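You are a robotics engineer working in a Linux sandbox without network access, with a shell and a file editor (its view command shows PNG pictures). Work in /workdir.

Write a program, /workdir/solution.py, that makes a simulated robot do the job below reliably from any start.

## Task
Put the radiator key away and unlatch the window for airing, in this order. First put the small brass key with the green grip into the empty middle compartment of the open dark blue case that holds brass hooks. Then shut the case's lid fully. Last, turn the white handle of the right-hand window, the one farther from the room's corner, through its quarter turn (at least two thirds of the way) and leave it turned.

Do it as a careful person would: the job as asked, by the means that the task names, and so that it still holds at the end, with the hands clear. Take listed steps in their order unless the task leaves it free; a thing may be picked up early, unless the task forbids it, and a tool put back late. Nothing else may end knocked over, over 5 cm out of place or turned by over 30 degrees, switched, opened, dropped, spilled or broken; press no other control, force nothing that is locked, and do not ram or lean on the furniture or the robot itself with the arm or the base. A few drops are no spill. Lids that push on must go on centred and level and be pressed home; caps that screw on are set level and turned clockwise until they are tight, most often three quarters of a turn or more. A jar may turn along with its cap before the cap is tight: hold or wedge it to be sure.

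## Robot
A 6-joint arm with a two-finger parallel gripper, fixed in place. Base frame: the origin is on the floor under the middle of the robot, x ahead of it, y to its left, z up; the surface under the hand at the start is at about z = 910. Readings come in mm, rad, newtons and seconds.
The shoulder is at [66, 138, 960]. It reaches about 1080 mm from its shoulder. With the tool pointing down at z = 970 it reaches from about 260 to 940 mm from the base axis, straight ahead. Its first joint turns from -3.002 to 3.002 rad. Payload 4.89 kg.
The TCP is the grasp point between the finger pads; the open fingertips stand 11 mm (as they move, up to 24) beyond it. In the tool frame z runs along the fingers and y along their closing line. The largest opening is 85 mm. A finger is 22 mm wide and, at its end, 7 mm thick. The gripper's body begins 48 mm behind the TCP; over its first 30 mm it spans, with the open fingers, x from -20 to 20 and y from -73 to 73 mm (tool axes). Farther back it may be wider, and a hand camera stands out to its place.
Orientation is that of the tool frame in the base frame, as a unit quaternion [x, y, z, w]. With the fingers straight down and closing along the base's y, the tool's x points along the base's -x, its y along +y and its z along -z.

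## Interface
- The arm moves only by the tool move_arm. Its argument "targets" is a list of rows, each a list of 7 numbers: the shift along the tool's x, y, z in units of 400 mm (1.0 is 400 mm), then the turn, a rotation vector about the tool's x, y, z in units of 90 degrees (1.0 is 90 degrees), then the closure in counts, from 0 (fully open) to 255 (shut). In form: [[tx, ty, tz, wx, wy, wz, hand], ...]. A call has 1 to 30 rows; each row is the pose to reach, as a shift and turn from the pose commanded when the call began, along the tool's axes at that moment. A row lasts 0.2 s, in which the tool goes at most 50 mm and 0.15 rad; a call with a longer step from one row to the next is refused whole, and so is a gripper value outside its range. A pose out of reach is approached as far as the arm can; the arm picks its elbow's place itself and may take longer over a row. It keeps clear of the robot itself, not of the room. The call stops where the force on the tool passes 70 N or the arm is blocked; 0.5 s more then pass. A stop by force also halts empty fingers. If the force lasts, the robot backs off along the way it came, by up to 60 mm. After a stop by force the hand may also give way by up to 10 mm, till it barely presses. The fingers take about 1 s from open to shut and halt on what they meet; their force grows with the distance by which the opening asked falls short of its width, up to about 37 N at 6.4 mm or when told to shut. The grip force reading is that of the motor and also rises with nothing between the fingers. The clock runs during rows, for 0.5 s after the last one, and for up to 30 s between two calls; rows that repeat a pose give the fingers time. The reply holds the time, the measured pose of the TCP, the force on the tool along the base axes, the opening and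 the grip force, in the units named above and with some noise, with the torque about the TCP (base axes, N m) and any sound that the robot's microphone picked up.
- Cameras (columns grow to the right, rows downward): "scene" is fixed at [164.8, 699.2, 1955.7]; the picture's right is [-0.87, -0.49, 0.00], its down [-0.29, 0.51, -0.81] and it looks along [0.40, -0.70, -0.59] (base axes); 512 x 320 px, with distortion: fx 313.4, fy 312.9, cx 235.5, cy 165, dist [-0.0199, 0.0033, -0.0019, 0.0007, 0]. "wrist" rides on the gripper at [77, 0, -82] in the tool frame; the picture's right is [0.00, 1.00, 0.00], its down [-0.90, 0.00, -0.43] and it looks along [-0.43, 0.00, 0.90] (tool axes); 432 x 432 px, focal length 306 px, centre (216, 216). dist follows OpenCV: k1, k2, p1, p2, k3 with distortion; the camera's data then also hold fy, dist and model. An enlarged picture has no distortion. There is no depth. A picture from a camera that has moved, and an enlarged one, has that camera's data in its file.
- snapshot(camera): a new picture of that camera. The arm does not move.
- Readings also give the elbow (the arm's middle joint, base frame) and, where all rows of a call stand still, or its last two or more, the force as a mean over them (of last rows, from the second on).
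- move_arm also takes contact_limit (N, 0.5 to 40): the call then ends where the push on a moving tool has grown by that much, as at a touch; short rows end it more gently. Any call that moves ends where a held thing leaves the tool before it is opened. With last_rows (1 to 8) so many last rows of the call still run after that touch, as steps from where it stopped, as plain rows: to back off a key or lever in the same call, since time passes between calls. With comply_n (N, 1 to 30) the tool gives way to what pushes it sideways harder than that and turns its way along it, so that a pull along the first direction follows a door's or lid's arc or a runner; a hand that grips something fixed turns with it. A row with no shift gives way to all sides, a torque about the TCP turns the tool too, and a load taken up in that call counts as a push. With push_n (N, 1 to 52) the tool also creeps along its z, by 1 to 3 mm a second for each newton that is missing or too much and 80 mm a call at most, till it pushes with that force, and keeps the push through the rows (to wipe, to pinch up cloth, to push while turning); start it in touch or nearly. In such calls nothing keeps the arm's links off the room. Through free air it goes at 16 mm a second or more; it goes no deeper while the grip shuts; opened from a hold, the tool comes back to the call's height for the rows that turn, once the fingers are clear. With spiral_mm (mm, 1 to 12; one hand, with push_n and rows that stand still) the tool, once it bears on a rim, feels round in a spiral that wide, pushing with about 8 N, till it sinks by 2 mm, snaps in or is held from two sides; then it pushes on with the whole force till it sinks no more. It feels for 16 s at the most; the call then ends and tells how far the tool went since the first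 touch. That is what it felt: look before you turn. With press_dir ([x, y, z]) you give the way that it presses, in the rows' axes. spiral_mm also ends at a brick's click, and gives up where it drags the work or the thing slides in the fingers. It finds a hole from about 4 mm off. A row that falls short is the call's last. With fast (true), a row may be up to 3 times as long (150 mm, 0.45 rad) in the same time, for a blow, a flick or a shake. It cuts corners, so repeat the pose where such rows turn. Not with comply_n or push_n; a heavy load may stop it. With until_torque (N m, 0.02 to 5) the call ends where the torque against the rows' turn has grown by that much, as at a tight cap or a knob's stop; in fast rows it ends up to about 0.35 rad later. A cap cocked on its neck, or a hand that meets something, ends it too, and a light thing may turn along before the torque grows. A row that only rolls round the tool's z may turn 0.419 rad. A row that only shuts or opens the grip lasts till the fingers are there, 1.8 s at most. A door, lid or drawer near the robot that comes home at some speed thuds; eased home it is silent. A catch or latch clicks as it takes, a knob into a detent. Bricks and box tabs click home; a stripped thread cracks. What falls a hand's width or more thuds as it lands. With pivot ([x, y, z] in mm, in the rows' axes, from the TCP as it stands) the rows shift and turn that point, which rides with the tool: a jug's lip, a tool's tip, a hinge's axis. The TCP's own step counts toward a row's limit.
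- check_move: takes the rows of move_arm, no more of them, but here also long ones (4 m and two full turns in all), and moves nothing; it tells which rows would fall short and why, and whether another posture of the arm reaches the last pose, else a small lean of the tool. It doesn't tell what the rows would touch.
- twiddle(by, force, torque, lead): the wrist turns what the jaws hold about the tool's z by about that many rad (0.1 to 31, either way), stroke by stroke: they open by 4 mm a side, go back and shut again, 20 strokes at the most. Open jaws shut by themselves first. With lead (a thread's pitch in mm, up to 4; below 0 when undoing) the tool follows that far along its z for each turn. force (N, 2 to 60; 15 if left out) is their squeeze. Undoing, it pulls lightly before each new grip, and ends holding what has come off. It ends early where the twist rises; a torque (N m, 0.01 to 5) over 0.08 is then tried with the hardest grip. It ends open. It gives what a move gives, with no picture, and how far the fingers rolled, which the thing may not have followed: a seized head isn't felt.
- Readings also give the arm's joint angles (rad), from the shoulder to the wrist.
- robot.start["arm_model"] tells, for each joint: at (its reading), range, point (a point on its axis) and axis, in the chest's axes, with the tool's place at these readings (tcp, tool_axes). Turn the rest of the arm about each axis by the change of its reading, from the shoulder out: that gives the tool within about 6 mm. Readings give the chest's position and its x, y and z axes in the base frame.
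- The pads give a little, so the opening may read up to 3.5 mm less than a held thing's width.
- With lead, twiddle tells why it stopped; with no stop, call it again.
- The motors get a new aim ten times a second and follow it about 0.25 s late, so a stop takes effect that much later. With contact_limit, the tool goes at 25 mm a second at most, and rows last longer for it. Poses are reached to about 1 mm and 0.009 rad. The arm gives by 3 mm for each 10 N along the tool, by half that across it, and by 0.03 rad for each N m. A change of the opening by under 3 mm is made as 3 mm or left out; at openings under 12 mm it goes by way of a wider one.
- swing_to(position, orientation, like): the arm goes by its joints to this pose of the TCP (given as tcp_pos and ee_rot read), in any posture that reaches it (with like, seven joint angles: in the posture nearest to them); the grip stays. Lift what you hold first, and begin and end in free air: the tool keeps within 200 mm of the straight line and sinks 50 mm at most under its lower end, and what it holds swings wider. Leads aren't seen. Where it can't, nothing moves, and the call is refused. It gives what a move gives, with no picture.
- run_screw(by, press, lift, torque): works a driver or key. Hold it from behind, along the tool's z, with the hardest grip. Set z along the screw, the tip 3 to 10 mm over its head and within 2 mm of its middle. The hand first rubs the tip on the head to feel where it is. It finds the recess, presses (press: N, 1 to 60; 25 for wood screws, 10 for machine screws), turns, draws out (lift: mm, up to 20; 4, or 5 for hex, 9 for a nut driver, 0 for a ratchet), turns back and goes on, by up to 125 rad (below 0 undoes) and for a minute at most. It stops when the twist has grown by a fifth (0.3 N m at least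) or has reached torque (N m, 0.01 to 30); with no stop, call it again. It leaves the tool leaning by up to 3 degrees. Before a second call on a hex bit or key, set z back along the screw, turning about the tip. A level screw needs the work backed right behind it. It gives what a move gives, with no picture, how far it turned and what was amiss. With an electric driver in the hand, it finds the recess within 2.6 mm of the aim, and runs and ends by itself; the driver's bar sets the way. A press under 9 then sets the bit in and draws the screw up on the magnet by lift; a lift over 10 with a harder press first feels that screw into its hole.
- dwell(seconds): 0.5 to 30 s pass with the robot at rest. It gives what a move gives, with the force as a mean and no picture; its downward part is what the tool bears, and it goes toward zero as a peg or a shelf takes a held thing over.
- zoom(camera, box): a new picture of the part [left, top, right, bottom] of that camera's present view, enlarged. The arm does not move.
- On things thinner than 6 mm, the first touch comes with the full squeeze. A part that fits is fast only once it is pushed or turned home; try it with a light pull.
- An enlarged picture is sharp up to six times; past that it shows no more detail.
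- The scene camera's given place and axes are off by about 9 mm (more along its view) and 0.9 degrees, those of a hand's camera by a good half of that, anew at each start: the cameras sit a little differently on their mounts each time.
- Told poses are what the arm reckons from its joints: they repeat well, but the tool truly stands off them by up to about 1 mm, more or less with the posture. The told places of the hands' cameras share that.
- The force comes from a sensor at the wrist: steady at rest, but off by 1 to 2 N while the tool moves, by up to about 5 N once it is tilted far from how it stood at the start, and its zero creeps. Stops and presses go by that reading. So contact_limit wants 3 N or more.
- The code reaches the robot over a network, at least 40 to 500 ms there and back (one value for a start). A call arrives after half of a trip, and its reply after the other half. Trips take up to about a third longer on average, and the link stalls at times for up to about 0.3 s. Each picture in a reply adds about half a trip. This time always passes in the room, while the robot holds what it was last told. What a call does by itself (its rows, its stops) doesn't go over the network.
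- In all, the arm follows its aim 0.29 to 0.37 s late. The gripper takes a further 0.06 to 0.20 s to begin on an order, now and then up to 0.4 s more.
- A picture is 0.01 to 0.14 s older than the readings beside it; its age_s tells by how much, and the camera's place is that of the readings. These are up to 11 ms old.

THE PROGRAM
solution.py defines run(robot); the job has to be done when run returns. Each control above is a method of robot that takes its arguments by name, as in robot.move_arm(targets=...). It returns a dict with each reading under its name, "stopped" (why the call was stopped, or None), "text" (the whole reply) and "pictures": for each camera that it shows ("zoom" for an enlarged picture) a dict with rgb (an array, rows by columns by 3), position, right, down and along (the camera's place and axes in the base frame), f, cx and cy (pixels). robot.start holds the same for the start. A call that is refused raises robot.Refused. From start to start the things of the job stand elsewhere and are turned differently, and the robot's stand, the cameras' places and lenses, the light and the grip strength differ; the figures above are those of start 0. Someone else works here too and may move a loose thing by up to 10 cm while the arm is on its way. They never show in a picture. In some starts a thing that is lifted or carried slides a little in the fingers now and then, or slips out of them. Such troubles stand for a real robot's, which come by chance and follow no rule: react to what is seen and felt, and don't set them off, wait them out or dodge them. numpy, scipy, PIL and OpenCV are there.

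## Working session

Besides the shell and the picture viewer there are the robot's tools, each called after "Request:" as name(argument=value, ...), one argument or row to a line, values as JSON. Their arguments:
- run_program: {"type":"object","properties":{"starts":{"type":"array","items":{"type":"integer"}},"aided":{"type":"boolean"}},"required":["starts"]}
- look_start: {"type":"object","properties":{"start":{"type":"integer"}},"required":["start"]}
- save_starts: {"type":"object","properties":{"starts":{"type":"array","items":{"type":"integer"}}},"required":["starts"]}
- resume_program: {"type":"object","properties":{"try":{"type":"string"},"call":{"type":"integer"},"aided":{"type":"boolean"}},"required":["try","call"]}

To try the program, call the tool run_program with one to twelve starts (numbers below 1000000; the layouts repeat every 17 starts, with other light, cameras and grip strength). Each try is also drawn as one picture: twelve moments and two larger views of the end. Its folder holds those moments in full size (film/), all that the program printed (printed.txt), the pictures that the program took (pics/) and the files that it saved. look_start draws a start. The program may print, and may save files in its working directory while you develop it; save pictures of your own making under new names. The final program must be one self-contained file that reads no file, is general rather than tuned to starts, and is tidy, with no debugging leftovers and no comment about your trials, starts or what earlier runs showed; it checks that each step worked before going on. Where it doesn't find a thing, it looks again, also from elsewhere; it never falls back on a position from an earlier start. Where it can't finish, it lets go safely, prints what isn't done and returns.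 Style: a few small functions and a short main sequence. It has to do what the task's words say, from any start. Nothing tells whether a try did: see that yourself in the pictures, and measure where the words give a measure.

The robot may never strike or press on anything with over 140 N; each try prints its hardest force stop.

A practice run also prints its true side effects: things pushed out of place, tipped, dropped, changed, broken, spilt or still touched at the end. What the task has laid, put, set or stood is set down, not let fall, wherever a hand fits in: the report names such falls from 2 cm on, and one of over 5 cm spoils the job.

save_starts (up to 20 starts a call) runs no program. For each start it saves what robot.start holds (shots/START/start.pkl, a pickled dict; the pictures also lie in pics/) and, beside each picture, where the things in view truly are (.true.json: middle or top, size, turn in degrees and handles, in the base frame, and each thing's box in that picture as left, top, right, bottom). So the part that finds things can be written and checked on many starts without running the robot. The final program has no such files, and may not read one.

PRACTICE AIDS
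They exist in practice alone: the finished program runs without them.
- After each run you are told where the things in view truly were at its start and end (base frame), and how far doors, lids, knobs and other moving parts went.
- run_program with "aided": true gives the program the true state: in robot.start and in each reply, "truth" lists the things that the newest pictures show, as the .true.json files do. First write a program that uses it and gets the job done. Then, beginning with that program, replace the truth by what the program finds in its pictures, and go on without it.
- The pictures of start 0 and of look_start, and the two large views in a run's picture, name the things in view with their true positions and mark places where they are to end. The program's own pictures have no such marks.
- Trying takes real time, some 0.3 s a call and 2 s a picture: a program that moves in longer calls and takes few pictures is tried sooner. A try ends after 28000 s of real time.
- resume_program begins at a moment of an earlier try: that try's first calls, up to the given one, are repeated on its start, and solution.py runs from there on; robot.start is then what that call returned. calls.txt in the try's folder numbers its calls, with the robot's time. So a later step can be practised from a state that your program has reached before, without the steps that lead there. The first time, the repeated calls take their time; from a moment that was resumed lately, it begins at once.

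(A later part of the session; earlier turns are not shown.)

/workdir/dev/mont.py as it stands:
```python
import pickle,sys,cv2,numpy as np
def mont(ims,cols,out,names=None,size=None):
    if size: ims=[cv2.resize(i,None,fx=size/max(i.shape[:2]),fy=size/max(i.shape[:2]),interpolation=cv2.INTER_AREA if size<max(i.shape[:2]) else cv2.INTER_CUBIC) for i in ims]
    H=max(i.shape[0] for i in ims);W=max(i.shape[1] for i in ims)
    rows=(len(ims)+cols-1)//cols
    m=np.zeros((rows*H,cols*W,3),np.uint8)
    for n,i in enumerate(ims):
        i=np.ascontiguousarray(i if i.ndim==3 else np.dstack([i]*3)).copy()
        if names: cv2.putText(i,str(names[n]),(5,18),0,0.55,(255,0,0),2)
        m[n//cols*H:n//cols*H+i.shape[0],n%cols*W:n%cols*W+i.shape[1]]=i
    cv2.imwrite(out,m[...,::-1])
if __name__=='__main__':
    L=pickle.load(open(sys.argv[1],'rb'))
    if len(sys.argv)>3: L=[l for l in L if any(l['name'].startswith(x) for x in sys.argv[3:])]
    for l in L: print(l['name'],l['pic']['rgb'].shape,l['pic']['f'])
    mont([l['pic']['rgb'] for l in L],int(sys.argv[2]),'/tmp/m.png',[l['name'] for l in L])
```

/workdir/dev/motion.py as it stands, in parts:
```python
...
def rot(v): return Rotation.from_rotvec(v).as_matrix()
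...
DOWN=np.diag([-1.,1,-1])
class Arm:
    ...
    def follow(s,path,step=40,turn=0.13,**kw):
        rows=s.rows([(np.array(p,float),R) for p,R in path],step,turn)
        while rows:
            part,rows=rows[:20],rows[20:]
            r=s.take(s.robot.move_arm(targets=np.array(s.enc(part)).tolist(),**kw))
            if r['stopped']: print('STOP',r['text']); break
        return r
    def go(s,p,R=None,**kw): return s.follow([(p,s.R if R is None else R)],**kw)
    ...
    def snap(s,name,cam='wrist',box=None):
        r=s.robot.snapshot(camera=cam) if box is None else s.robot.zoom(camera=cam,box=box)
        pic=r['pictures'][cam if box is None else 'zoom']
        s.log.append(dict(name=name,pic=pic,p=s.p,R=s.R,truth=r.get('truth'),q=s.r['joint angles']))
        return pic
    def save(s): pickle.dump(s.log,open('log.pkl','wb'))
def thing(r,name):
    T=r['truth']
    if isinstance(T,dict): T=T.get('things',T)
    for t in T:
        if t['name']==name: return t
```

Request:
run_program(
  starts=[3],
  aided=true,
)

```text
start 3: the program ran to its end; ended at 82 s after 78 calls; force stops 0; side effects: none; picture: runs/004_start3/film.png
truly, at the start (base frame, mm): radiator key middle [535.0, 217.0, 915.0], turned 177.0 degrees; hook case middle [378.0, -49.0, 928.0], turned -172.0 degrees; hook case lid middle [389.0, -128.0, 1016.0], turned to 100.0 degrees (shut 0.0, open 115.0); second window handle middle [1018.0, 132.0, 1448.0], turned to 0.0 degrees (shut 0.0, open 90.0); work light switch middle [611.0, -14.0, 1084.0], turned to -7.0 degrees (shut -7.0, open 7.0); work light middle [662.0, 4.0, 995.0], turned -70.0 degrees; battery pack middle [688.0, 14.0, 953.0], turned -70.0 degrees; cup hook middle [444.0, -6.0, 917.0],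 turned -170.0 degrees; cup hook middle [448.0, -38.0, 917.0], turned -172.0 degrees; cup hook middle [453.0, -73.0, 917.0], turned -175.0 degrees
truly, at the end (base frame, mm): hook case middle [378.0, -49.0, 928.0], turned -172.0 degrees; hook case lid middle [378.0, -47.0, 949.0], turned to -0.0 degrees (shut 0.0, open 115.0); second window handle middle [1018.0, 101.0, 1471.0], turned to 90.0 degrees (shut 0.0, open 90.0); second window middle [1066.0, -92.0, 1459.0], turned to 0.0 degrees (shut 0.0, open 55.0); work light switch middle [611.0, -14.0, 1084.0], turned to -7.0 degrees (shut -7.0, open 7.0)
truly, parts that move: hook case lid turns from 0 (shut) to 115 (open) degrees: 100 at the start, -0 to 100 on the way, -0 at the end; second window handle turns from 0 (shut) to 90 (open) degrees: 0 at the start, 0 to 90 on the way, 90 at the end; work light switch turns from -7 (shut) to 7 (open) degrees: -7 at the start, -7 to -7 on the way, -7 at the end; sink tap turns from 0 (shut) to 60 (open) degrees: 0 at the start, 0 to 0 on the way, 0 at the end; second window turns from 0 (shut) to 55 (open) degrees: 0 at the start, 0 to 0 on the way, 0 at the end
as much as was asked; the commanded pose now lies on the row's line, as far along as the tool got
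press 42.6 [373.1  -9.9 974.7] F [1.5, 0.3, 1.2] T [-0.01, 0.12, 0.02] gap 0.0 34.3 stopped in row 10: the force on the tool changed by as much as was asked; the commanded pose now lies on the row's line, as far along as the tool got ['heard: thud'] {}
time: 42.6
tcp_pos: [373.1, -9.9, 974.7]
ee_rot: [-0.071, 0.997, -0.001, 0.0]
force: [1.5, 0.3, 1.2]
torque: [-0.01, 0.12, 0.02]
finger_gap: 0.0
finger_force: 34.3
joint angles: [-0.473, -0.459, 0.0, 2.353, 1.894, 1.573, -0.616]
elbow: [-105.1, 92.0, 1340.9]
joints allow a turn about the tool's z of: [3.665, -2.443]
chest position: [-0.0, 0.0, 959.9]
chest axes: [[1.0, 0.0, 0.0], [0.0, 1.0, 0.0], [0.0, 0.0, 1.0]]
heard: thud
stopped in row 10: the force on the tool changed by as much as was asked; the commanded pose now lies on the row's line, as far along as the tool got
   lid {'name': 'hook case lid', 'centre': [378.0, -47.0, 949.0], 'handles': [[368.0, 26.0, 949.0]], 'moves': 'turns', 'axis': [0.99, 0.13, 0.0], 'pivot': [387.0, -115.0, 948.0], 'now': -0.0, 'shut_open': [0.0, 115.0]} [378.0, -49.0, 928.0]
at handle 58.0 [ 999.2  128.  1419.9] F [-0.1, 0.3, -1.6] T [0.0, -0.22, 0.01] gap 48.4 0.1 None [] {}
grip 59.9 [ 999.2  127.6 1419.8] F [0.6, -0.5, -1.6] T [-0.16, -0.32, -0.15] gap 16.0 43.0 None [] {}
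h10 61.3 [ 999.1  118.8 1420.8] F [0.4, -0.9, -0.4] T [0.18, -0.08, 0.09] gap 16.0 44.0 None [] {}
   handle 9.4
h20 63.0 [ 998.9  109.1 1423.1] F [0.3, 0.4, -1.7] T [0.15, -0.14, -0.31] gap 16.0 44.3 None [] {}
   handle 20.1
h30 64.4 [ 999.   100.  1427.7] F [-3.5, 1.1, -4.8] T [0.05, -0.27, -0.21] gap 16.0 43.4 None [] {}
   handle 30.3
h40 65.9 [ 999.4   92.5 1433. ] F [-2.2, 0.3, -3.7] T [0.04, 0.17, 0.09] gap 16.0 44.4 None [] {}
   handle 40.1
h50 67.3 [ 999.5   85.7 1439.5] F [-2.5, 2.8, -4.1] T [-0.02, 0.0, -0.23] gap 16.0 43.9 None [] {}
   handle 49.9
h60 68.8 [ 999.5   80.3 1447.7] F [-0.3, 3.1, -3.6] T [0.07, 0.1, 0.07] gap 16.0 43.7 None [] {}
   handle 60.2
h70 70.2 [ 999.1   76.1 1456.2] F [-0.5, 3.3, -4.5] T [-0.04, -0.07, -0.24] gap 16.0 43.6 None [] {}
   handle 69.9
h80 71.7 [ 999.2   73.6 1465.6] F [-1.4, 2.6, -5.4] T [-0.25, 0.1, 0.21] gap 16.0 43.6 None [] {}
   handle 80.2
h90 73.1 [ 999.4   72.7 1475. ] F [-2.7, 2.6, -7.5] T [-0.09, -0.3, 0.17] gap 16.0 43.9 None [] {}
   handle 90.0
open 75.2 [ 999.4   72.8 1474.9] F [-0.5, 0.6, -2.0] T [0.01, -0.26, -0.05] gap 48.4 0.0 None [] {}
```

```bash
cd /workdir; grep -v -E "^(time|tcp_pos|ee_rot|force|torque|finger|joint|elbow|chest)" runs/004_start3/printed.txt | head -48 | cut -c1-260; python3 dev/mont.py runs/004_start3/log.pkl 4 pre held over low open after shut h >/dev/null; python3 -c "
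import cv2;m=cv2.imread('/tmp/m.png');cv2.imwrite('/tmp/m.png',cv2.resize(m,None,fx=.75,fy=.75,interpolation=cv2.INTER_AREA))"
```

```text
STOP time: 6.0
stopped in row 10: the force on the tool changed by as much as was asked; the commanded pose now lies on the row's line, as far along as the tool got
touch 6.0 [544.9 216.4 929.4] F [1.5, 0.4, 0.4] T [-0.03, 0.18, 0.01] gap 57.1 0.1 stopped in row 10: the force on the tool changed by as much as was asked; the commanded pose now lies on the row's line, as far along as the tool got [] {}
stopped in row 10: the force on the tool changed by as much as was asked; the commanded pose now lies on the row's line, as far along as the tool got
up 6.9 [544.7 216.2 936.2] F [0.8, 0.4, -0.1] T [-0.05, 0.11, 0.0] gap 57.1 0.0 None [] {}
grip 8.4 [544.8 216.2 936.1] F [1.0, 0.4, -0.1] T [-0.02, 0.14, 0.02] gap 31.9 43.6 None [] {}
lift 10.6 [ 544.7  216.8 1140.9] F [0.9, 0.2, -0.2] T [-0.02, 0.15, -0.01] gap 31.9 43.7 None [] {}
low 15.5 [377.9 -33.7 960.2] F [0.8, -0.2, -0.2] T [0.04, 0.12, 0.01] gap 31.9 44.3 None [] {}
STOP time: 17.9
stopped in row 8: the force on the tool changed by as much as was asked; the commanded pose now lies on the row's line, as far along as the tool got
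set 17.9 [377.  -34.2 940.1] F [1.5, -0.2, 1.1] T [0.02, 0.2, 0.01] gap 31.9 44.0 stopped in row 8: the force on the tool changed by as much as was asked; the commanded pose now lies on the row's line, as far along as the tool got [] {}
open 19.2 [375.7 -33.8 940.1] F [1.7, -0.1, 0.3] T [0.03, 0.23, 0.02] gap 44.8 0.0 None [] {}
behind 25.5 [ 394.3 -163.1 1079.9] F [0.9, 0.4, 0.8] T [-0.05, 0.14, 0.01] gap 0.0 35.3 None [] {}
th100 26.8 [ 392.1 -145.7 1084.9] F [1.0, -0.6, 0.3] T [0.04, 0.1, 0.0] gap 0.0 35.2 None [] {}
   lid 95.3 [378.0, -49.0, 928.0]
th90 28.3 [ 388.1 -125.2 1086.6] F [1.2, -0.1, 0.1] T [-0.02, 0.17, 0.01] gap 0.0 35.6 None [] {}
   lid 87.4 [378.0, -49.0, 928.0]
th80 29.7 [ 386.5 -105.4 1086. ] F [1.0, -0.4, 0.1] T [0.02, 0.13, 0.0] gap 0.0 35.8 None [] {}
   lid 78.5 [378.0, -49.0, 928.0]
th70 31.2 [ 382.8  -86.3 1080.7] F [1.3, -0.9, 0.4] T [0.12, 0.17, 0.0] gap 0.0 35.2 None [] {}
   lid 69.3 [378.0, -49.0, 928.0]
th60 32.6 [ 380.8  -68.2 1072.5] F [1.5, -0.4, 0.7] T [0.07, 0.19, 0.01] gap 0.0 35.6 None [] {}
   lid 59.9 [378.0, -49.0, 928.0]
th50 34.1 [ 378.1  -51.3 1062.1] F [1.3, -0.4, 1.1] T [0.07, 0.18, -0.01] gap 0.0 35.7 None [] {}
   lid 50.5 [378.0, -49.0, 928.0]
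th40 35.5 [ 376.9  -37.  1046.5] F [0.3, 0.1, 0.4] T [0.0, 0.03, 0.02] gap 0.0 35.6 None [] {}
   lid 40.2 [378.0, -49.0, 928.0]
th30 37.0 [ 375.1  -25.7 1031.9] F [1.3, -0.1, 0.6] T [0.03, 0.18, 0.02] gap 0.0 35.5 None [] {}
   lid 30.7 [378.0, -49.0, 928.0]
th20 38.4 [ 372.9  -16.9 1013.3] F [1.4, -0.3, 1.3] T [0.05, 0.2, 0.01] gap 0.0 35.7 None [] {}
   lid 20.2 [378.0, -49.0, 928.0]
th10 39.9 [372.2 -12.2 993.4] F [1.4, 0.2, 0.9] T [-0.02, 0.21, 0.01] gap 0.0 35.5 None [] {}
   lid 9.6 [378.0, -49.0, 928.0]
STOP time: 42.6
heard: thud
stopped in row 10: the force on the tool changed by as much as was asked; the commanded pose now lies on the row's line, as far along as the tool got
press 42.6 [373.1  -9.9 974.7] F [1.5, 0.3, 1.2] T [-0.01, 0.12, 0.02] gap 0.0 34.3 stopped in row 10: the force on the tool changed by as much as was asked; the commanded pose now lies on the row's line, as far along as the tool got ['heard: thud'] {}
heard: thud
stopped in row 10: the force on the tool changed by as much as was asked; the commanded pose now lies on the row's line, as far along as the tool got
   lid {'name': 'hook case lid', 'centre': [378.0, -47.0, 949.0], 'handles': [[368.0, 26.0, 949.0]], 'moves': 'turns', 'axis': [0.99, 0.13, 0.0], 'pivot': [387.0, -115.0, 948.0], 'now': -0.0, 'shut_open': [0.0, 115.0]} [378.0, -49.0, 928.0]
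at handle 58.0 [ 999.2  128.  1419.9] F [-0.1, 0.3, -1.6] T [0.0, -0.22, 0.01] gap 48.4 0.1 None [] {}
grip 59.9 [ 999.2  127.6 1419.8] F [0.6, -0.5, -1.6] T [-0.16, -0.32, -0.15] gap 16.0 43.0 None [] {}
h10 61.3 [ 999.1  118.8 1420.8] F [0.4, -0.9, -0.4] T [0.18, -0.08, 0.09] gap 16.0 44.0 None [] {}
   handle 9.4
h20 63.0 [ 998.9  109.1 1423.1] F [0.3, 0.4, -1.7] T [0.15, -0.14, -0.31] gap 16.0 44.3 None [] {}
   handle 20.1
h30 64.4 [ 999.   100.  1427.7] F [-3.5, 1.1, -4.8] T [0.05, -0.27, -0.21] gap 16.0 43.4 None [] {}
   handle 30.3
```

View /tmp/m.png

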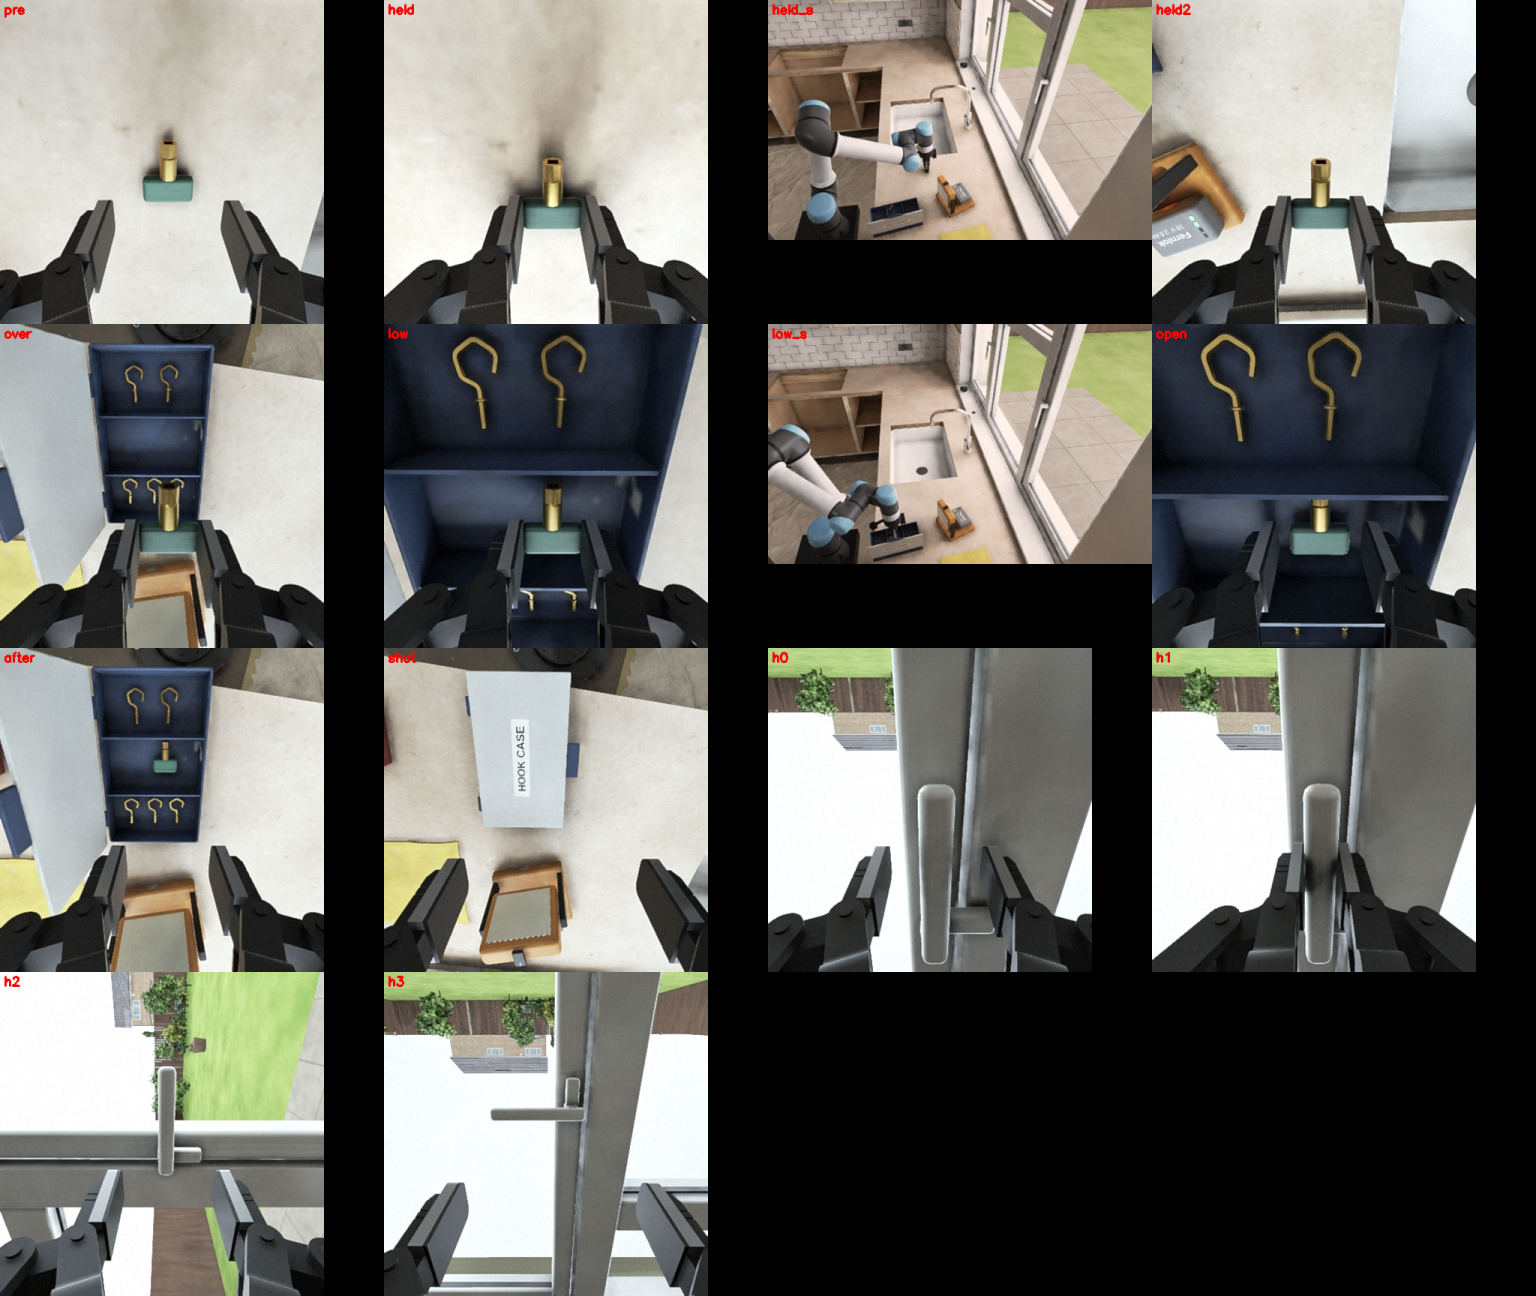

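```bash
cd /workdir; cat > dev/ex3.py <<'E'
def down(psi,tilt=0): return rot(Z*psi)@rot(Y*tilt)@DOWN
def q1(p): return np.arctan2(p[1],p[0]-60)-np.arcsin(134/np.hypot(p[0]-60,p[1]))
def wrap(a): return (a+np.pi)%(2*np.pi)-np.pi
def best(p,opts): return min((q1(p)+wrap(o-q1(p)) for o in opts),key=lambda a:abs(a-q1(p)))
def run(robot):
    a=Arm(robot)
    a.log.append(dict(name='start',pic=robot.start['pictures']['wrist'],p=a.p,R=a.R,truth=robot.start['truth']))
    key=thing(robot.start,'radiator key');case=thing(robot.start,'hook case');h=thing(robot.start,'second window handle');lid=thing(robot.start,'hook case lid')
    a.go([450,180,1380],down(0,0.14));a.snap('sA')
    a.go([450,-140,1380],down(0,0.14));a.snap('sB')
    a.go([560,20,1300],down(0,0.40));a.snap('sC')
    r=robot.snapshot(camera='scene');key=thing(r,'radiator key') or key;case=thing(r,'hook case') or case
    ky=np.radians(key['yaw']);k=np.array(key['centre'])-10*np.array([np.cos(ky),np.sin(ky),0])
    psi=best(k,[ky,ky+np.pi])
    a.go([k[0],k[1],1250],down(0))
    a.go([k[0],k[1],1150],down(psi));a.snap('key')
    cy=np.radians(case['yaw']);u=np.array([np.cos(cy),np.sin(cy),0]);v=np.cross(Z,u);c=np.array(case['centre'],float);c[2]=0
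    psi2=best(c,[cy,cy+np.pi])
    g=c-15*v
    a.follow([(a.p*[1,1,0]*(1-t)+g*t+Z*1160,down(psi+(psi2-psi)*t)) for t in np.linspace(0.1,1,10)]);a.snap('over')
    a.go(g+Z*1250);a.snap('over2')
    a.go([500,50,1300],down(0))
    a.go([650,170,1440],down(0,-1.35));a.snap('wA')
    a.go([650,-30,1440],down(0,-1.35));a.snap('wB')
    P=np.array(h['pivot'],float)
    for n,y in (('wC',0.35),('wD',-0.35),('wE',0)):
        R=down(y,-1.45);a.go(P-Z*20-R[:,2]*170,R);a.snap(n)
    print(robot.check_move(targets=[[0,0,0.1,0,0,0,0],[0,0,1.0,0,0,0,0]]))
    print(robot.check_move(targets=[[0,0,0.1,0,0,0,0]]))
    a.save()
E
cat dev/motion.py dev/ex3.py > solution.py
```

```text
(no output)
```

Request:
run_program(
  starts=[0,1,2,3,4,5],
  aided=true,
)

```text
start 0: the program ran to its end; ended at 28 s after 27 calls; force stops 0; side effects: none; picture: runs/005_start0/film.png
truly, at the start (base frame, mm): radiator key middle [355.0, 67.0, 915.0], turned -5.0 degrees; hook case middle [434.0, -80.0, 928.0], turned 5.0 degrees; hook case lid middle [427.0, -1.0, 1016.0], turned to 100.0 degrees (shut 0.0, open 115.0); second window handle middle [1018.0, 32.0, 1448.0], turned to 0.0 degrees (shut 0.0, open 90.0); cup hook middle [504.0, -53.0, 917.0], turned 6.0 degrees; work light middle [662.0, -96.0, 995.0], turned -70.0 degrees; cup hook middle [508.0, -93.0, 917.0], turned 3.0 degrees; battery pack middle [688.0, -86.0, 953.0], turned -70.0 degrees; cup hook middle [364.0, -87.0, 917.0], turned 5.0 degrees; cup hook middle [366.0, -119.0, 917.0], turned 7.0 degrees
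truly, at the end (base frame, mm): radiator key middle [355.0, 67.0, 915.0], turned -5.0 degrees; hook case middle [434.0, -80.0, 928.0], turned 5.0 degrees; hook case lid middle [427.0, -1.0, 1016.0], turned to 100.0 degrees (shut 0.0, open 115.0); second window handle middle [1018.0, 32.0, 1448.0], turned to 0.0 degrees (shut 0.0, open 90.0); second window middle [1066.0, -192.0, 1459.0], turned to 0.0 degrees (shut 0.0, open 55.0)
truly, parts that move: hook case lid turns from 0 (shut) to 115 (open) degrees: 100 at the start, 100 to 100 on the way, 100 at the end; second window handle turns from 0 (shut) to 90 (open) degrees: 0 at the start, 0 to 0 on the way, 0 at the end; work light switch turns from -7 (shut) to 7 (open) degrees: -7 at the start, -7 to -7 on the way, -7 at the end; laser measure key slides from 0 (shut) to 4 (open) mm: -0 at the start, -0 to -0 on the way, -0 at the end; second window turns from 0 (shut) to 55 (open) degrees: 0 at the start, 0 to 0 on the way, 0 at the end
{'stopped': None, 'text': 'would fall short: row 2 (row 2: joint 3 at its end (1 is at the shoulder); short by 238.0 mm and 0.0 rad; no clear posture reaches the last pose from here)', 'would fall short': 'row 2 (row 2: joint 3 at its end (1 is at the shoulder); short by 238.0 mm and 0.0 rad; no clear posture reaches the last pose from here)', 'truth': [{'name': 'radiator key', 'centre': [355.0, 67.0, 915.0], 'size': [40.0, 32.0, 10.0], 'yaw': -5.0, 'tilt': 0, 'foot_top_z': [910.0, 920.0]}, {'name': 'hook case', 'centre': [434.0, -80.0, 928.0], 'size': [220.0, 130.0, 36.0], 'yaw': 5.0, 'tilt': 0, 'foot_top_z': [910.0, 946.0]}, {'name': 'hook case lid', 'centre': [427.0, -1.0, 1016.0], 'handles': [[426.0, 12.0, 1089.0]], 'moves': 'turns', 'axis': [-1.0, -0.08, 0.0], 'pivot': [428.0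, -13.0, 948.0], 'now': 100.0, 'shut_open': [0.0, 115.0]}, {'name': 'second window handle', 'centre': [1018.0, 32.0, 1448.0], 'handles': [[1012.0, 28.0, 1415.0]], 'moves': 'turns', 'axis': [-1.0, 0.0, 0.0], 'pivot': [1030.0, 28.0, 1475.0], 'now': 0.0, 'shut_open': [0.0, 90.0]}, {'name': 'second window', 'centre': [1066.0, -192.0, 1459.0], 'handles': [[1012.0, 28.0, 1420.0]], 'moves': 'turns', 'axis': [0.0, 0.0, -1.0], 'pivot': [1107.0, -430.0, 1400.0], 'now': 0.0, 'shut_open': [0.0, 55.0]}], 'pictures': {}}
{'stopped': None, 'text': 'every row is in reach', 'every row is in reach': '', 'truth': [{'name': 'radiator key', 'centre': [355.0, 67.0, 915.0], 'size': [40.0, 32.0, 10.0], 'yaw': -5.0, 'tilt': 0, 'foot_top_z': [910.0, 920.0]}, {'name': 'hook case', 'centre': [434.0, -80.0, 928.0], 'size': [220.0, 130.0, 36.0], 'yaw': 5.0, 'tilt': 0, 'foot_top_z': [910.0, 946.0]}, {'name': 'hook case lid', 'centre': [427.0, -1.0, 1016.0], 'handles': [[426.0, 12.0, 1089.0]], 'moves': 'turns', 'axis': [-1.0, -0.08, 0.0], 'pivot': [428.0, -13.0, 948.0], 'now': 100.0, 'shut_open': [0.0, 115.0]}, {'name': 'second window handle', 'centre': [1018.0, 32.0, 1448.0], 'handles': [[1012.0, 28.0, 1415.0]], 'moves': 'turns', 'axis': [-1.0, 0.0, 0.0], 'pivot': [1030.0, 28.0, 1475.0], 'now': 0.0, 'shut_open': [0.0, 90.0]}, {'name': 'second window', 'centre': [1066.0, -192.0, 1459.0], 'handles': [[1012.0, 28.0, 1420.0]], 'moves': 'turns', 'axis': [0.0, 0.0, -1.0], 'pivot': [1107.0, -430.0, 1400.0], 'now': 0.0, 'shut_open': [0.0, 55.0]}], 'pictures': {}}

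start 1: the program ran to its end; ended at 31 s after 27 calls; force stops 0; side effects: none; picture: runs/005_start1/film.png
truly, at the start (base frame, mm): radiator key middle [611.0, 128.0, 915.0], turned 138.0 degrees; hook case middle [449.0, 109.0, 928.0], turned 113.0 degrees; hook case lid middle [376.0, 78.0, 1016.0], turned to 100.0 degrees (shut 0.0, open 115.0); second window handle middle [1018.0, 32.0, 1448.0], turned to 0.0 degrees (shut 0.0, open 90.0); cup hook middle [438.0, 183.0, 917.0], turned 111.0 degrees; cup hook middle [401.0, 167.0, 917.0], turned 114.0 degrees; cup hook middle [507.0, 57.0, 917.0], turned 115.0 degrees; cup hook middle [478.0, 44.0, 917.0], turned 113.0 degrees; cup hook middle [446.0, 30.0, 917.0], turned 111.0 degrees; work light middle [662.0, -96.0, 995.0], turned -70.0 degrees; battery pack middle [688.0, -86.0, 953.0], turned -70.0 degrees; sink tap middle [835.0, 374.0, 992.0], turned to 0.0 degrees (shut 0.0, open 60.0)
truly, at the end (base frame, mm): radiator key middle [611.0, 128.0, 915.0], turned 138.0 degrees; hook case middle [449.0, 109.0, 928.0], turned 113.0 degrees; hook case lid middle [376.0, 78.0, 1016.0], turned to 100.0 degrees (shut 0.0, open 115.0); second window handle middle [1018.0, 32.0, 1448.0], turned to 0.0 degrees (shut 0.0, open 90.0); second window middle [1066.0, -192.0, 1459.0], turned to 0.0 degrees (shut 0.0, open 55.0)
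truly, parts that move: hook case lid turns from 0 (shut) to 115 (open) degrees: 100 at the start, 100 to 100 on the way, 100 at the end; second window handle turns from 0 (shut) to 90 (open) degrees: 0 at the start, 0 to 0 on the way, 0 at the end; sink tap turns from 0 (shut) to 60 (open) degrees: 0 at the start, 0 to 0 on the way, 0 at the end; work light switch turns from -7 (shut) to 7 (open) degrees: -7 at the start, -7 to -7 on the way, -7 at the end; second window turns from 0 (shut) to 55 (open) degrees: 0 at the start, 0 to 0 on the way, 0 at the end
{'stopped': None, 'text': 'would fall short: row 2 (row 2: joint 3 at its end (1 is at the shoulder); short by 238.0 mm and 0.0 rad; no clear posture reaches the last pose from here)', 'would fall short': 'row 2 (row 2: joint 3 at its end (1 is at the shoulder); short by 238.0 mm and 0.0 rad; no clear posture reaches the last pose from here)', 'truth': [{'name': 'radiator key', 'centre': [611.0, 128.0, 915.0], 'size': [40.0, 32.0, 10.0], 'yaw': 138.0, 'tilt': 0, 'foot_top_z': [910.0, 920.0]}, {'name': 'hook case', 'centre': [449.0, 109.0, 928.0], 'size': [220.0, 130.0, 36.0], 'yaw': 113.0, 'tilt': 0, 'foot_top_z': [910.0, 946.0]}, {'name': 'hook case lid', 'centre': [376.0, 78.0, 1016.0], 'handles': [[364.0, 73.0, 1089.0]], 'moves': 'turns', 'axis': [0.39, -0.92, 0.0], 'pivot': [387.0, 83.0, 948.0], 'now': 100.0, 'shut_open': [0.0, 115.0]}, {'name': 'second window handle', 'centre': [1018.0, 32.0, 1448.0], 'handles': [[1012.0, 28.0, 1415.0]], 'moves': 'turns', 'axis': [-1.0, 0.0, 0.0], 'pivot': [1030.0, 28.0, 1475.0], 'now': 0.0, 'shut_open': [0.0, 90.0]}, {'name': 'second window', 'centre': [1066.0, -192.0, 1459.0], 'handles': [[1012.0, 28.0, 1420.0]], 'moves': 'turns', 'axis': [0.0, 0.0, -1.0], 'pivot': [1107.0,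 -430.0, 1400.0], 'now': 0.0, 'shut_open': [0.0, 55.0]}], 'pictures': {}}
{'stopped': None, 'text': 'every row is in reach', 'every row is in reach': '', 'truth': [{'name': 'radiator key', 'centre': [611.0, 128.0, 915.0], 'size': [40.0, 32.0, 10.0], 'yaw': 138.0, 'tilt': 0, 'foot_top_z': [910.0, 920.0]}, {'name': 'hook case', 'centre': [449.0, 109.0, 928.0], 'size': [220.0, 130.0, 36.0], 'yaw': 113.0, 'tilt': 0, 'foot_top_z': [910.0, 946.0]}, {'name': 'hook case lid', 'centre': [376.0, 78.0, 1016.0], 'handles': [[364.0, 73.0, 1089.0]], 'moves': 'turns', 'axis': [0.39, -0.92, 0.0], 'pivot': [387.0, 83.0, 948.0], 'now': 100.0, 'shut_open': [0.0, 115.0]}, {'name': 'second window handle', 'centre': [1018.0, 32.0, 1448.0], 'handles': [[1012.0, 28.0, 1415.0]], 'moves': 'turns', 'axis': [-1.0, 0.0, 0.0], 'pivot': [1030.0, 28.0, 1475.0], 'now': 0.0, 'shut_open': [0.0, 90.0]}, {'name': 'second window', 'centre': [1066.0, -192.0, 1459.0], 'handles': [[1012.0, 28.0, 1420.0]], 'moves': 'turns', 'axis': [0.0, 0.0, -1.0], 'pivot': [1107.0, -430.0, 1400.0], 'now': 0.0, 'shut_open': [0.0, 55.0]}], 'pictures': {}}

start 2: the program ran to its end; ended at 28 s after 27 calls; force stops 0; side effects: none; picture: runs/005_start2/film.png
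truly, at the start (base frame, mm): radiator key middle [480.0, 95.0, 915.0], turned -56.0 degrees; hook case middle [380.0, -26.0, 928.0], turned -174.0 degrees; hook case lid middle [389.0, -105.0, 1016.0], turned to 100.0 degrees (shut 0.0, open 115.0); second window handle middle [1018.0, 132.0, 1448.0], turned to 0.0 degrees (shut 0.0, open 90.0); work light switch middle [611.0, -14.0, 1084.0], turned to -7.0 degrees (shut -7.0, open 7.0); work light middle [662.0, 4.0, 995.0], turned -70.0 degrees; cup hook middle [447.0, 15.0, 917.0], turned -171.0 degrees; battery pack middle [688.0, 14.0, 953.0], turned -70.0 degrees; cup hook middle [450.0, -17.0, 917.0], turned -173.0 degrees; cup hook middle [455.0, -52.0, 917.0], turned -176.0 degrees
truly, at the end (base frame, mm): radiator key middle [480.0, 95.0, 915.0], turned -56.0 degrees; hook case middle [380.0, -26.0, 928.0], turned -174.0 degrees; hook case lid middle [389.0, -105.0, 1016.0], turned to 100.0 degrees (shut 0.0, open 115.0); second window handle middle [1018.0, 132.0, 1448.0], turned to 0.0 degrees (shut 0.0, open 90.0); second window middle [1066.0, -92.0, 1459.0], turned to 0.0 degrees (shut 0.0, open 55.0)
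truly, parts that move: hook case lid turns from 0 (shut) to 115 (open) degrees: 100 at the start, 100 to 100 on the way, 100 at the end; second window handle turns from 0 (shut) to 90 (open) degrees: 0 at the start, 0 to 0 on the way, 0 at the end; work light switch turns from -7 (shut) to 7 (open) degrees: -7 at the start, -7 to -7 on the way, -7 at the end; second window turns from 0 (shut) to 55 (open) degrees: 0 at the start, 0 to 0 on the way, 0 at the end
{'stopped': None, 'text': 'would fall short: row 2 (row 2: joint 3 at its end (1 is at the shoulder); short by 249.0 mm and 0.0 rad; no clear posture reaches the last pose from here)', 'would fall short': 'row 2 (row 2: joint 3 at its end (1 is at the shoulder); short by 249.0 mm and 0.0 rad; no clear posture reaches the last pose from here)', 'truth': [{'name': 'radiator key', 'centre': [480.0, 95.0, 915.0], 'size': [40.0, 32.0, 10.0], 'yaw': -56.0, 'tilt': 0, 'foot_top_z': [910.0, 920.0]}, {'name': 'hook case', 'centre': [380.0, -26.0, 928.0], 'size': [220.0, 130.0, 36.0], 'yaw': -174.0, 'tilt': 0, 'foot_top_z': [910.0, 946.0]}, {'name': 'hook case lid', 'centre': [389.0, -105.0, 1016.0], 'handles': [[390.0, -118.0, 1089.0]], 'moves': 'turns', 'axis': [0.99, 0.11, 0.0], 'pivot': [387.0, -93.0, 948.0], 'now': 100.0, 'shut_open': [0.0, 115.0]}, {'name': 'second window handle', 'centre': [1018.0, 132.0, 1448.0], 'handles': [[1012.0, 128.0, 1415.0]], 'moves': 'turns', 'axis': [-1.0, 0.0, 0.0], 'pivot': [1030.0, 128.0, 1475.0], 'now': 0.0, 'shut_open': [0.0, 90.0]}, {'name': 'second window', 'centre': [1066.0, -92.0, 1459.0], 'handles': [[1012.0, 128.0, 1420.0]], 'moves': 'turns', 'axis': [0.0, 0.0, -1.0], 'pivot': [1107.0, -330.0, 1400.0], 'now': 0.0, 'shut_open': [0.0, 55.0]}], 'pictures': {}}
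{'stopped': None, 'text': 'every row is in reach', 'every row is in reach': '', 'truth': [{'name': 'radiator key', 'centre': [480.0, 95.0, 915.0], 'size': [40.0, 32.0, 10.0], 'yaw': -56.0, 'tilt': 0, 'foot_top_z': [910.0, 920.0]}, {'name': 'hook case', 'centre': [380.0, -26.0, 928.0], 'size': [220.0, 130.0, 36.0], 'yaw': -174.0, 'tilt': 0, 'foot_top_z': [910.0, 946.0]}, {'name': 'hook case lid', 'centre': [389.0, -105.0, 1016.0], 'handles': [[390.0, -118.0, 1089.0]], 'moves': 'turns', 'axis': [0.99, 0.11, 0.0], 'pivot': [387.0, -93.0, 948.0], 'now': 100.0, 'shut_open': [0.0, 115.0]}, {'name': 'second window handle', 'centre': [1018.0, 132.0, 1448.0], 'handles': [[1012.0, 128.0, 1415.0]], 'moves': 'turns', 'axis': [-1.0, 0.0, 0.0], 'pivot': [1030.0, 128.0, 1475.0], 'now': 0.0, 'shut_open': [0.0, 90.0]}, {'name': 'second window', 'centre': [1066.0, -92.0, 1459.0], 'handles': [[1012.0, 128.0, 1420.0]], 'moves': 'turns', 'axis': [0.0, 0.0, -1.0], 'pivot': [1107.0, -330.0, 1400.0], 'now': 0.0, 'shut_open': [0.0, 55.0]}], 'pictures': {}}

start 3: the program ran to its end; ended at 27 s after 27 calls; force stops 0; side effects: none; picture: runs/005_start3/film.png
truly, at the start (base frame, mm): radiator key middle [535.0, 217.0, 915.0], turned 177.0 degrees; hook case middle [378.0, -49.0, 928.0], turned -172.0 degrees; hook case lid middle [389.0, -128.0, 1016.0], turned to 100.0 degrees (shut 0.0, open 115.0); second window handle middle [1018.0, 132.0, 1448.0], turned to 0.0 degrees (shut 0.0, open 90.0); work light switch middle [611.0, -14.0, 1084.0], turned to -7.0 degrees (shut -7.0, open 7.0); work light middle [662.0, 4.0, 995.0], turned -70.0 degrees; battery pack middle [688.0, 14.0, 953.0], turned -70.0 degrees; cup hook middle [444.0, -6.0, 917.0],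 turned -170.0 degrees; cup hook middle [448.0, -38.0, 917.0], turned -172.0 degrees; cup hook middle [453.0, -73.0, 917.0], turned -175.0 degrees
truly, at the end (base frame, mm): radiator key middle [535.0, 217.0, 915.0], turned 177.0 degrees; hook case middle [378.0, -49.0, 928.0], turned -172.0 degrees; hook case lid middle [389.0, -128.0, 1016.0], turned to 100.0 degrees (shut 0.0, open 115.0); second window handle middle [1018.0, 132.0, 1448.0], turned to 0.0 degrees (shut 0.0, open 90.0); second window middle [1066.0, -92.0, 1459.0], turned to 0.0 degrees (shut 0.0, open 55.0)
truly, parts that move: hook case lid turns from 0 (shut) to 115 (open) degrees: 100 at the start, 100 to 100 on the way, 100 at the end; second window handle turns from 0 (shut) to 90 (open) degrees: 0 at the start, 0 to 0 on the way, 0 at the end; work light switch turns from -7 (shut) to 7 (open) degrees: -7 at the start, -7 to -7 on the way, -7 at the end; sink tap turns from 0 (shut) to 60 (open) degrees: 0 at the start, 0 to 0 on the way, 0 at the end; laser measure key slides from 0 (shut) to 4 (open) mm: -0 at the start, -0 to -0 on the way, -0 at the end; second window turns from 0 (shut) to 55 (open) degrees: 0 at the start, 0 to 0 on the way, 0 at the end
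{'stopped': None, 'text': 'would fall short: row 2 (row 2: joint 3 at its end (1 is at the shoulder); short by 249.0 mm and 0.0 rad; no clear posture reaches the last pose from here)', 'would fall short': 'row 2 (row 2: joint 3 at its end (1 is at the shoulder); short by 249.0 mm and 0.0 rad; no clear posture reaches the last pose from here)', 'truth': [{'name': 'radiator key', 'centre': [535.0, 217.0, 915.0], 'size': [40.0, 32.0, 10.0], 'yaw': 177.0, 'tilt': 0, 'foot_top_z': [910.0, 920.0]}, {'name': 'hook case', 'centre': [378.0, -49.0, 928.0], 'size': [220.0, 130.0, 36.0], 'yaw': -172.0, 'tilt': 0, 'foot_top_z': [910.0, 946.0]}, {'name': 'hook case lid', 'centre': [389.0, -128.0, 1016.0], 'handles': [[390.0, -141.0, 1089.0]], 'moves': 'turns', 'axis': [0.99, 0.13, 0.0], 'pivot': [387.0, -115.0, 948.0], 'now': 100.0, 'shut_open': [0.0, 115.0]}, {'name': 'second window handle', 'centre': [1018.0, 132.0, 1448.0], 'handles': [[1012.0, 128.0, 1415.0]], 'moves': 'turns', 'axis': [-1.0, 0.0, 0.0], 'pivot': [1030.0, 128.0, 1475.0], 'now': 0.0, 'shut_open': [0.0, 90.0]}, {'name': 'second window', 'centre': [1066.0, -92.0, 1459.0], 'handles': [[1012.0, 128.0, 1420.0]], 'moves': 'turns', 'axis': [0.0, 0.0, -1.0], 'pivot': [1107.0, -330.0, 1400.0], 'now': 0.0, 'shut_open': [0.0, 55.0]}], 'pictures': {}}
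{'stopped': None, 'text': 'every row is in reach', 'every row is in reach': '', 'truth': [{'name': 'radiator key', 'centre': [535.0, 217.0, 915.0], 'size': [40.0, 32.0, 10.0], 'yaw': 177.0, 'tilt': 0, 'foot_top_z': [910.0, 920.0]}, {'name': 'hook case', 'centre': [378.0, -49.0, 928.0], 'size': [220.0, 130.0, 36.0], 'yaw': -172.0, 'tilt': 0, 'foot_top_z': [910.0, 946.0]}, {'name': 'hook case lid', 'centre': [389.0, -128.0, 1016.0], 'handles': [[390.0, -141.0, 1089.0]], 'moves': 'turns', 'axis': [0.99, 0.13, 0.0], 'pivot': [387.0, -115.0, 948.0], 'now': 100.0, 'shut_open': [0.0, 115.0]}, {'name': 'second window handle', 'centre': [1018.0, 132.0, 1448.0], 'handles': [[1012.0, 128.0, 1415.0]], 'moves': 'turns', 'axis': [-1.0, 0.0, 0.0], 'pivot': [1030.0, 128.0, 1475.0], 'now': 0.0, 'shut_open': [0.0, 90.0]}, {'name': 'second window', 'centre': [1066.0, -92.0, 1459.0], 'handles': [[1012.0, 128.0, 1420.0]], 'moves': 'turns', 'axis': [0.0, 0.0, -1.0], 'pivot': [1107.0, -330.0, 1400.0], 'now': 0.0, 'shut_open': [0.0, 55.0]}], 'pictures': {}}

start 4: the program ran to its end; ended at 36 s after 27 calls; force stops 0; side effects: none; picture: runs/005_start4/film.png
truly, at the start (base frame, mm): radiator key middle [545.0, 173.0, 915.0], turned -58.0 degrees; hook case middle [364.0, 223.0, 928.0], turned -98.0 degrees; hook case lid middle [444.0, 213.0, 1016.0], turned to 100.3 degrees (shut 0.0, open 115.0); second window handle middle [1018.0, 132.0, 1448.0], turned to 0.0 degrees (shut 0.0, open 90.0); work light switch middle [611.0, -14.0, 1084.0], turned to -7.0 degrees (shut -7.0, open 7.0); work light middle [662.0, 4.0, 995.0], turned -70.0 degrees; battery pack middle [688.0, 14.0, 953.0], turned -70.0 degrees; cup hook middle [368.0, 148.0, 917.0],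 turned -98.0 degrees; laser measure middle [370.0, -260.0, 924.0], turned 2.0 degrees
truly, at the end (base frame, mm): radiator key middle [545.0, 173.0, 915.0], turned -58.0 degrees; hook case middle [364.0, 223.0, 928.0], turned -98.0 degrees; hook case lid middle [444.0, 213.0, 1016.0], turned to 100.3 degrees (shut 0.0, open 115.0); second window handle middle [1018.0, 132.0, 1448.0], turned to 0.0 degrees (shut 0.0, open 90.0); second window middle [1066.0, -92.0, 1459.0], turned to 0.0 degrees (shut 0.0, open 55.0)
truly, parts that move: hook case lid turns from 0 (shut) to 115 (open) degrees: 100.3 at the start, 100.3 to 100.3 on the way, 100.3 at the end; second window handle turns from 0 (shut) to 90 (open) degrees: 0 at the start, 0 to 0 on the way, 0 at the end; work light switch turns from -7 (shut) to 7 (open) degrees: -7 at the start, -7 to -7 on the way, -7 at the end; sink tap turns from 0 (shut) to 60 (open) degrees: 0 at the start, 0 to 0 on the way, 0 at the end; second window turns from 0 (shut) to 55 (open) degrees: 0 at the start, 0 to 0 on the way, 0 at the end
{'stopped': None, 'text': 'would fall short: row 2 (row 2: joint 3 at its end (1 is at the shoulder); short by 249.0 mm and 0.0 rad; no clear posture reaches the last pose from here)', 'would fall short': 'row 2 (row 2: joint 3 at its end (1 is at the shoulder); short by 249.0 mm and 0.0 rad; no clear posture reaches the last pose from here)', 'truth': [{'name': 'radiator key', 'centre': [545.0, 173.0, 915.0], 'size': [40.0, 32.0, 10.0], 'yaw': -58.0, 'tilt': 0, 'foot_top_z': [910.0, 920.0]}, {'name': 'hook case', 'centre': [364.0, 223.0, 928.0], 'size': [220.0, 130.0, 36.0], 'yaw': -98.0, 'tilt': 0, 'foot_top_z': [910.0, 946.0]}, {'name': 'hook case lid', 'centre': [444.0, 213.0, 1016.0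], 'handles': [[457.0, 211.0, 1088.0]], 'moves': 'turns', 'axis': [0.13, 0.99, 0.0], 'pivot': [431.0, 214.0, 948.0], 'now': 100.3, 'shut_open': [0.0, 115.0]}, {'name': 'second window handle', 'centre': [1018.0, 132.0, 1448.0], 'handles': [[1012.0, 128.0, 1415.0]], 'moves': 'turns', 'axis': [-1.0, 0.0, 0.0], 'pivot': [1030.0, 128.0, 1475.0], 'now': 0.0, 'shut_open': [0.0, 90.0]}, {'name': 'second window', 'centre': [1066.0, -92.0, 1459.0], 'handles': [[1012.0, 128.0, 1420.0]], 'moves': 'turns', 'axis': [0.0, 0.0, -1.0], 'pivot': [1107.0, -330.0, 1400.0], 'now': 0.0, 'shut_open': [0.0, 55.0]}], 'pictures': {}}
{'stopped': None, 'text': 'every row is in reach', 'every row is in reach': '', 'truth': [{'name': 'radiator key', 'centre': [545.0, 173.0, 915.0], 'size': [40.0, 32.0, 10.0], 'yaw': -58.0, 'tilt': 0, 'foot_top_z': [910.0, 920.0]}, {'name': 'hook case', 'centre': [364.0, 223.0, 928.0], 'size': [220.0, 130.0, 36.0], 'yaw': -98.0, 'tilt': 0, 'foot_top_z': [910.0, 946.0]}, {'name': 'hook case lid', 'centre': [444.0, 213.0, 1016.0], 'handles': [[457.0, 211.0, 1088.0]], 'moves': 'turns', 'axis': [0.13, 0.99, 0.0], 'pivot': [431.0, 214.0, 948.0], 'now': 100.3, 'shut_open': [0.0, 115.0]}, {'name': 'second window handle', 'centre': [1018.0, 132.0, 1448.0], 'handles': [[1012.0, 128.0, 1415.0]], 'moves': 'turns', 'axis': [-1.0, 0.0, 0.0], 'pivot': [1030.0, 128.0, 1475.0], 'now': 0.0, 'shut_open': [0.0, 90.0]}, {'name': 'second window', 'centre': [1066.0, -92.0, 1459.0], 'handles': [[1012.0, 128.0, 1420.0]], 'moves': 'turns', 'axis': [0.0, 0.0, -1.0], 'pivot': [1107.0, -330.0, 1400.0], 'now': 0.0, 'shut_open': [0.0, 55.0]}], 'pictures': {}}

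start 5: the program ran to its end; ended at 31 s after 27 calls; force stops 0; side effects: none; picture: runs/005_start5/film.png
truly, at the start (base frame, mm): radiator key middle [570.0, 105.0, 915.0], turned 73.0 degrees; hook case middle [397.0, 13.0, 928.0], turned 0.0 degrees; hook case lid middle [396.0, 86.0, 1017.0], turned to 94.6 degrees (shut 0.0, open 115.0); second window handle middle [1018.0, 32.0, 1448.0], turned to 0.0 degrees (shut 0.0, open 90.0); work light switch middle [611.0, -114.0, 1084.0], turned to -7.0 degrees (shut -7.0, open 7.0); cup hook middle [468.0, 34.0, 917.0], turned 1.0 degrees; cup hook middle [468.0, -6.0, 917.0], turned -2.0 degrees; work light middle [662.0, -96.0, 995.0], turned -70.0 degrees; battery pack middle [688.0, -86.0, 953.0], turned -70.0 degrees
truly, at the end (base frame, mm): radiator key middle [570.0, 105.0, 915.0], turned 73.0 degrees; hook case middle [397.0, 13.0, 928.0], turned 0.0 degrees; hook case lid middle [396.0, 86.0, 1017.0], turned to 94.6 degrees (shut 0.0, open 115.0); second window handle middle [1018.0, 32.0, 1448.0], turned to 0.0 degrees (shut 0.0, open 90.0); second window middle [1066.0, -192.0, 1459.0], turned to 0.0 degrees (shut 0.0, open 55.0)
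truly, parts that move: hook case lid turns from 0 (shut) to 115 (open) degrees: 94.6 at the start, 94.6 to 94.6 on the way, 94.6 at the end; second window handle turns from 0 (shut) to 90 (open) degrees: 0 at the start, 0 to 0 on the way, 0 at the end; work light switch turns from -7 (shut) to 7 (open) degrees: -7 at the start, -7 to -7 on the way, -7 at the end; sink tap turns from 0 (shut) to 60 (open) degrees: 0 at the start, 0 to 0 on the way, 0 at the end; second window turns from 0 (shut) to 55 (open) degrees: 0 at the start, 0 to 0 on the way, 0 at the end
{'stopped': None, 'text': 'would fall short: row 2 (row 2: joint 3 at its end (1 is at the shoulder); short by 238.0 mm and 0.0 rad; no clear posture reaches the last pose from here)', 'would fall short': 'row 2 (row 2: joint 3 at its end (1 is at the shoulder); short by 238.0 mm and 0.0 rad; no clear posture reaches the last pose from here)', 'truth': [{'name': 'radiator key', 'centre': [570.0, 105.0, 915.0], 'size': [40.0, 32.0, 10.0], 'yaw': 73.0, 'tilt': 0, 'foot_top_z': [910.0, 920.0]}, {'name': 'hook case', 'centre': [397.0, 13.0, 928.0], 'size': [220.0, 130.0, 36.0], 'yaw': 0.0, 'tilt': 0, 'foot_top_z': [910.0, 946.0]}, {'name': 'hook case lid', 'centre': [396.0, 86.0, 1017.0], 'handles': [[396.0, 92.0, 1090.0]], 'moves': 'turns', 'axis': [-1.0, -0.01, 0.0], 'pivot': [396.0, 80.0, 948.0], 'now': 94.6, 'shut_open': [0.0, 115.0]}, {'name': 'second window handle', 'centre': [1018.0, 32.0, 1448.0], 'handles': [[1012.0, 28.0, 1415.0]], 'moves': 'turns', 'axis': [-1.0, 0.0, 0.0], 'pivot': [1030.0, 28.0, 1475.0], 'now': 0.0, 'shut_open': [0.0, 90.0]}, {'name': 'second window', 'centre': [1066.0, -192.0, 1459.0], 'handles': [[1012.0, 28.0, 1420.0]], 'moves': 'turns', 'axis': [0.0, 0.0, -1.0], 'pivot': [1107.0, -429.0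, 1400.0], 'now': 0.0, 'shut_open': [0.0, 55.0]}], 'pictures': {}}
{'stopped': None, 'text': 'every row is in reach', 'every row is in reach': '', 'truth': [{'name': 'radiator key', 'centre': [570.0, 105.0, 915.0], 'size': [40.0, 32.0, 10.0], 'yaw': 73.0, 'tilt': 0, 'foot_top_z': [910.0, 920.0]}, {'name': 'hook case', 'centre': [397.0, 13.0, 928.0], 'size': [220.0, 130.0, 36.0], 'yaw': 0.0, 'tilt': 0, 'foot_top_z': [910.0, 946.0]}, {'name': 'hook case lid', 'centre': [396.0, 86.0, 1017.0], 'handles': [[396.0, 92.0, 1090.0]], 'moves': 'turns', 'axis': [-1.0, -0.01, 0.0], 'pivot': [396.0, 80.0, 948.0], 'now': 94.6, 'shut_open': [0.0, 115.0]}, {'name': 'second window handle', 'centre': [1018.0, 32.0, 1448.0], 'handles': [[1012.0, 28.0, 1415.0]], 'moves': 'turns', 'axis': [-1.0, 0.0, 0.0], 'pivot': [1030.0, 28.0, 1475.0], 'now': 0.0, 'shut_open': [0.0, 90.0]}, {'name': 'second window', 'centre': [1066.0, -192.0, 1459.0], 'handles': [[1012.0, 28.0, 1420.0]], 'moves': 'turns', 'axis': [0.0, 0.0, -1.0], 'pivot': [1107.0, -429.0, 1400.0], 'now': 0.0, 'shut_open': [0.0, 55.0]}], 'pictures': {}}
```

```bash
cd /workdir; sed -i '/check_move/d' dev/ex3.py; cat dev/motion.py dev/ex3.py > solution.py; python3 dev/mont.py runs/005_start1/log.pkl 4 >/dev/null; python3 -c "
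import cv2;m=cv2.imread('/tmp/m.png');cv2.imwrite('/tmp/m.png',cv2.resize(m,None,fx=.8,fy=.8,interpolation=cv2.INTER_AREA))"
```

```text
(no output)
```

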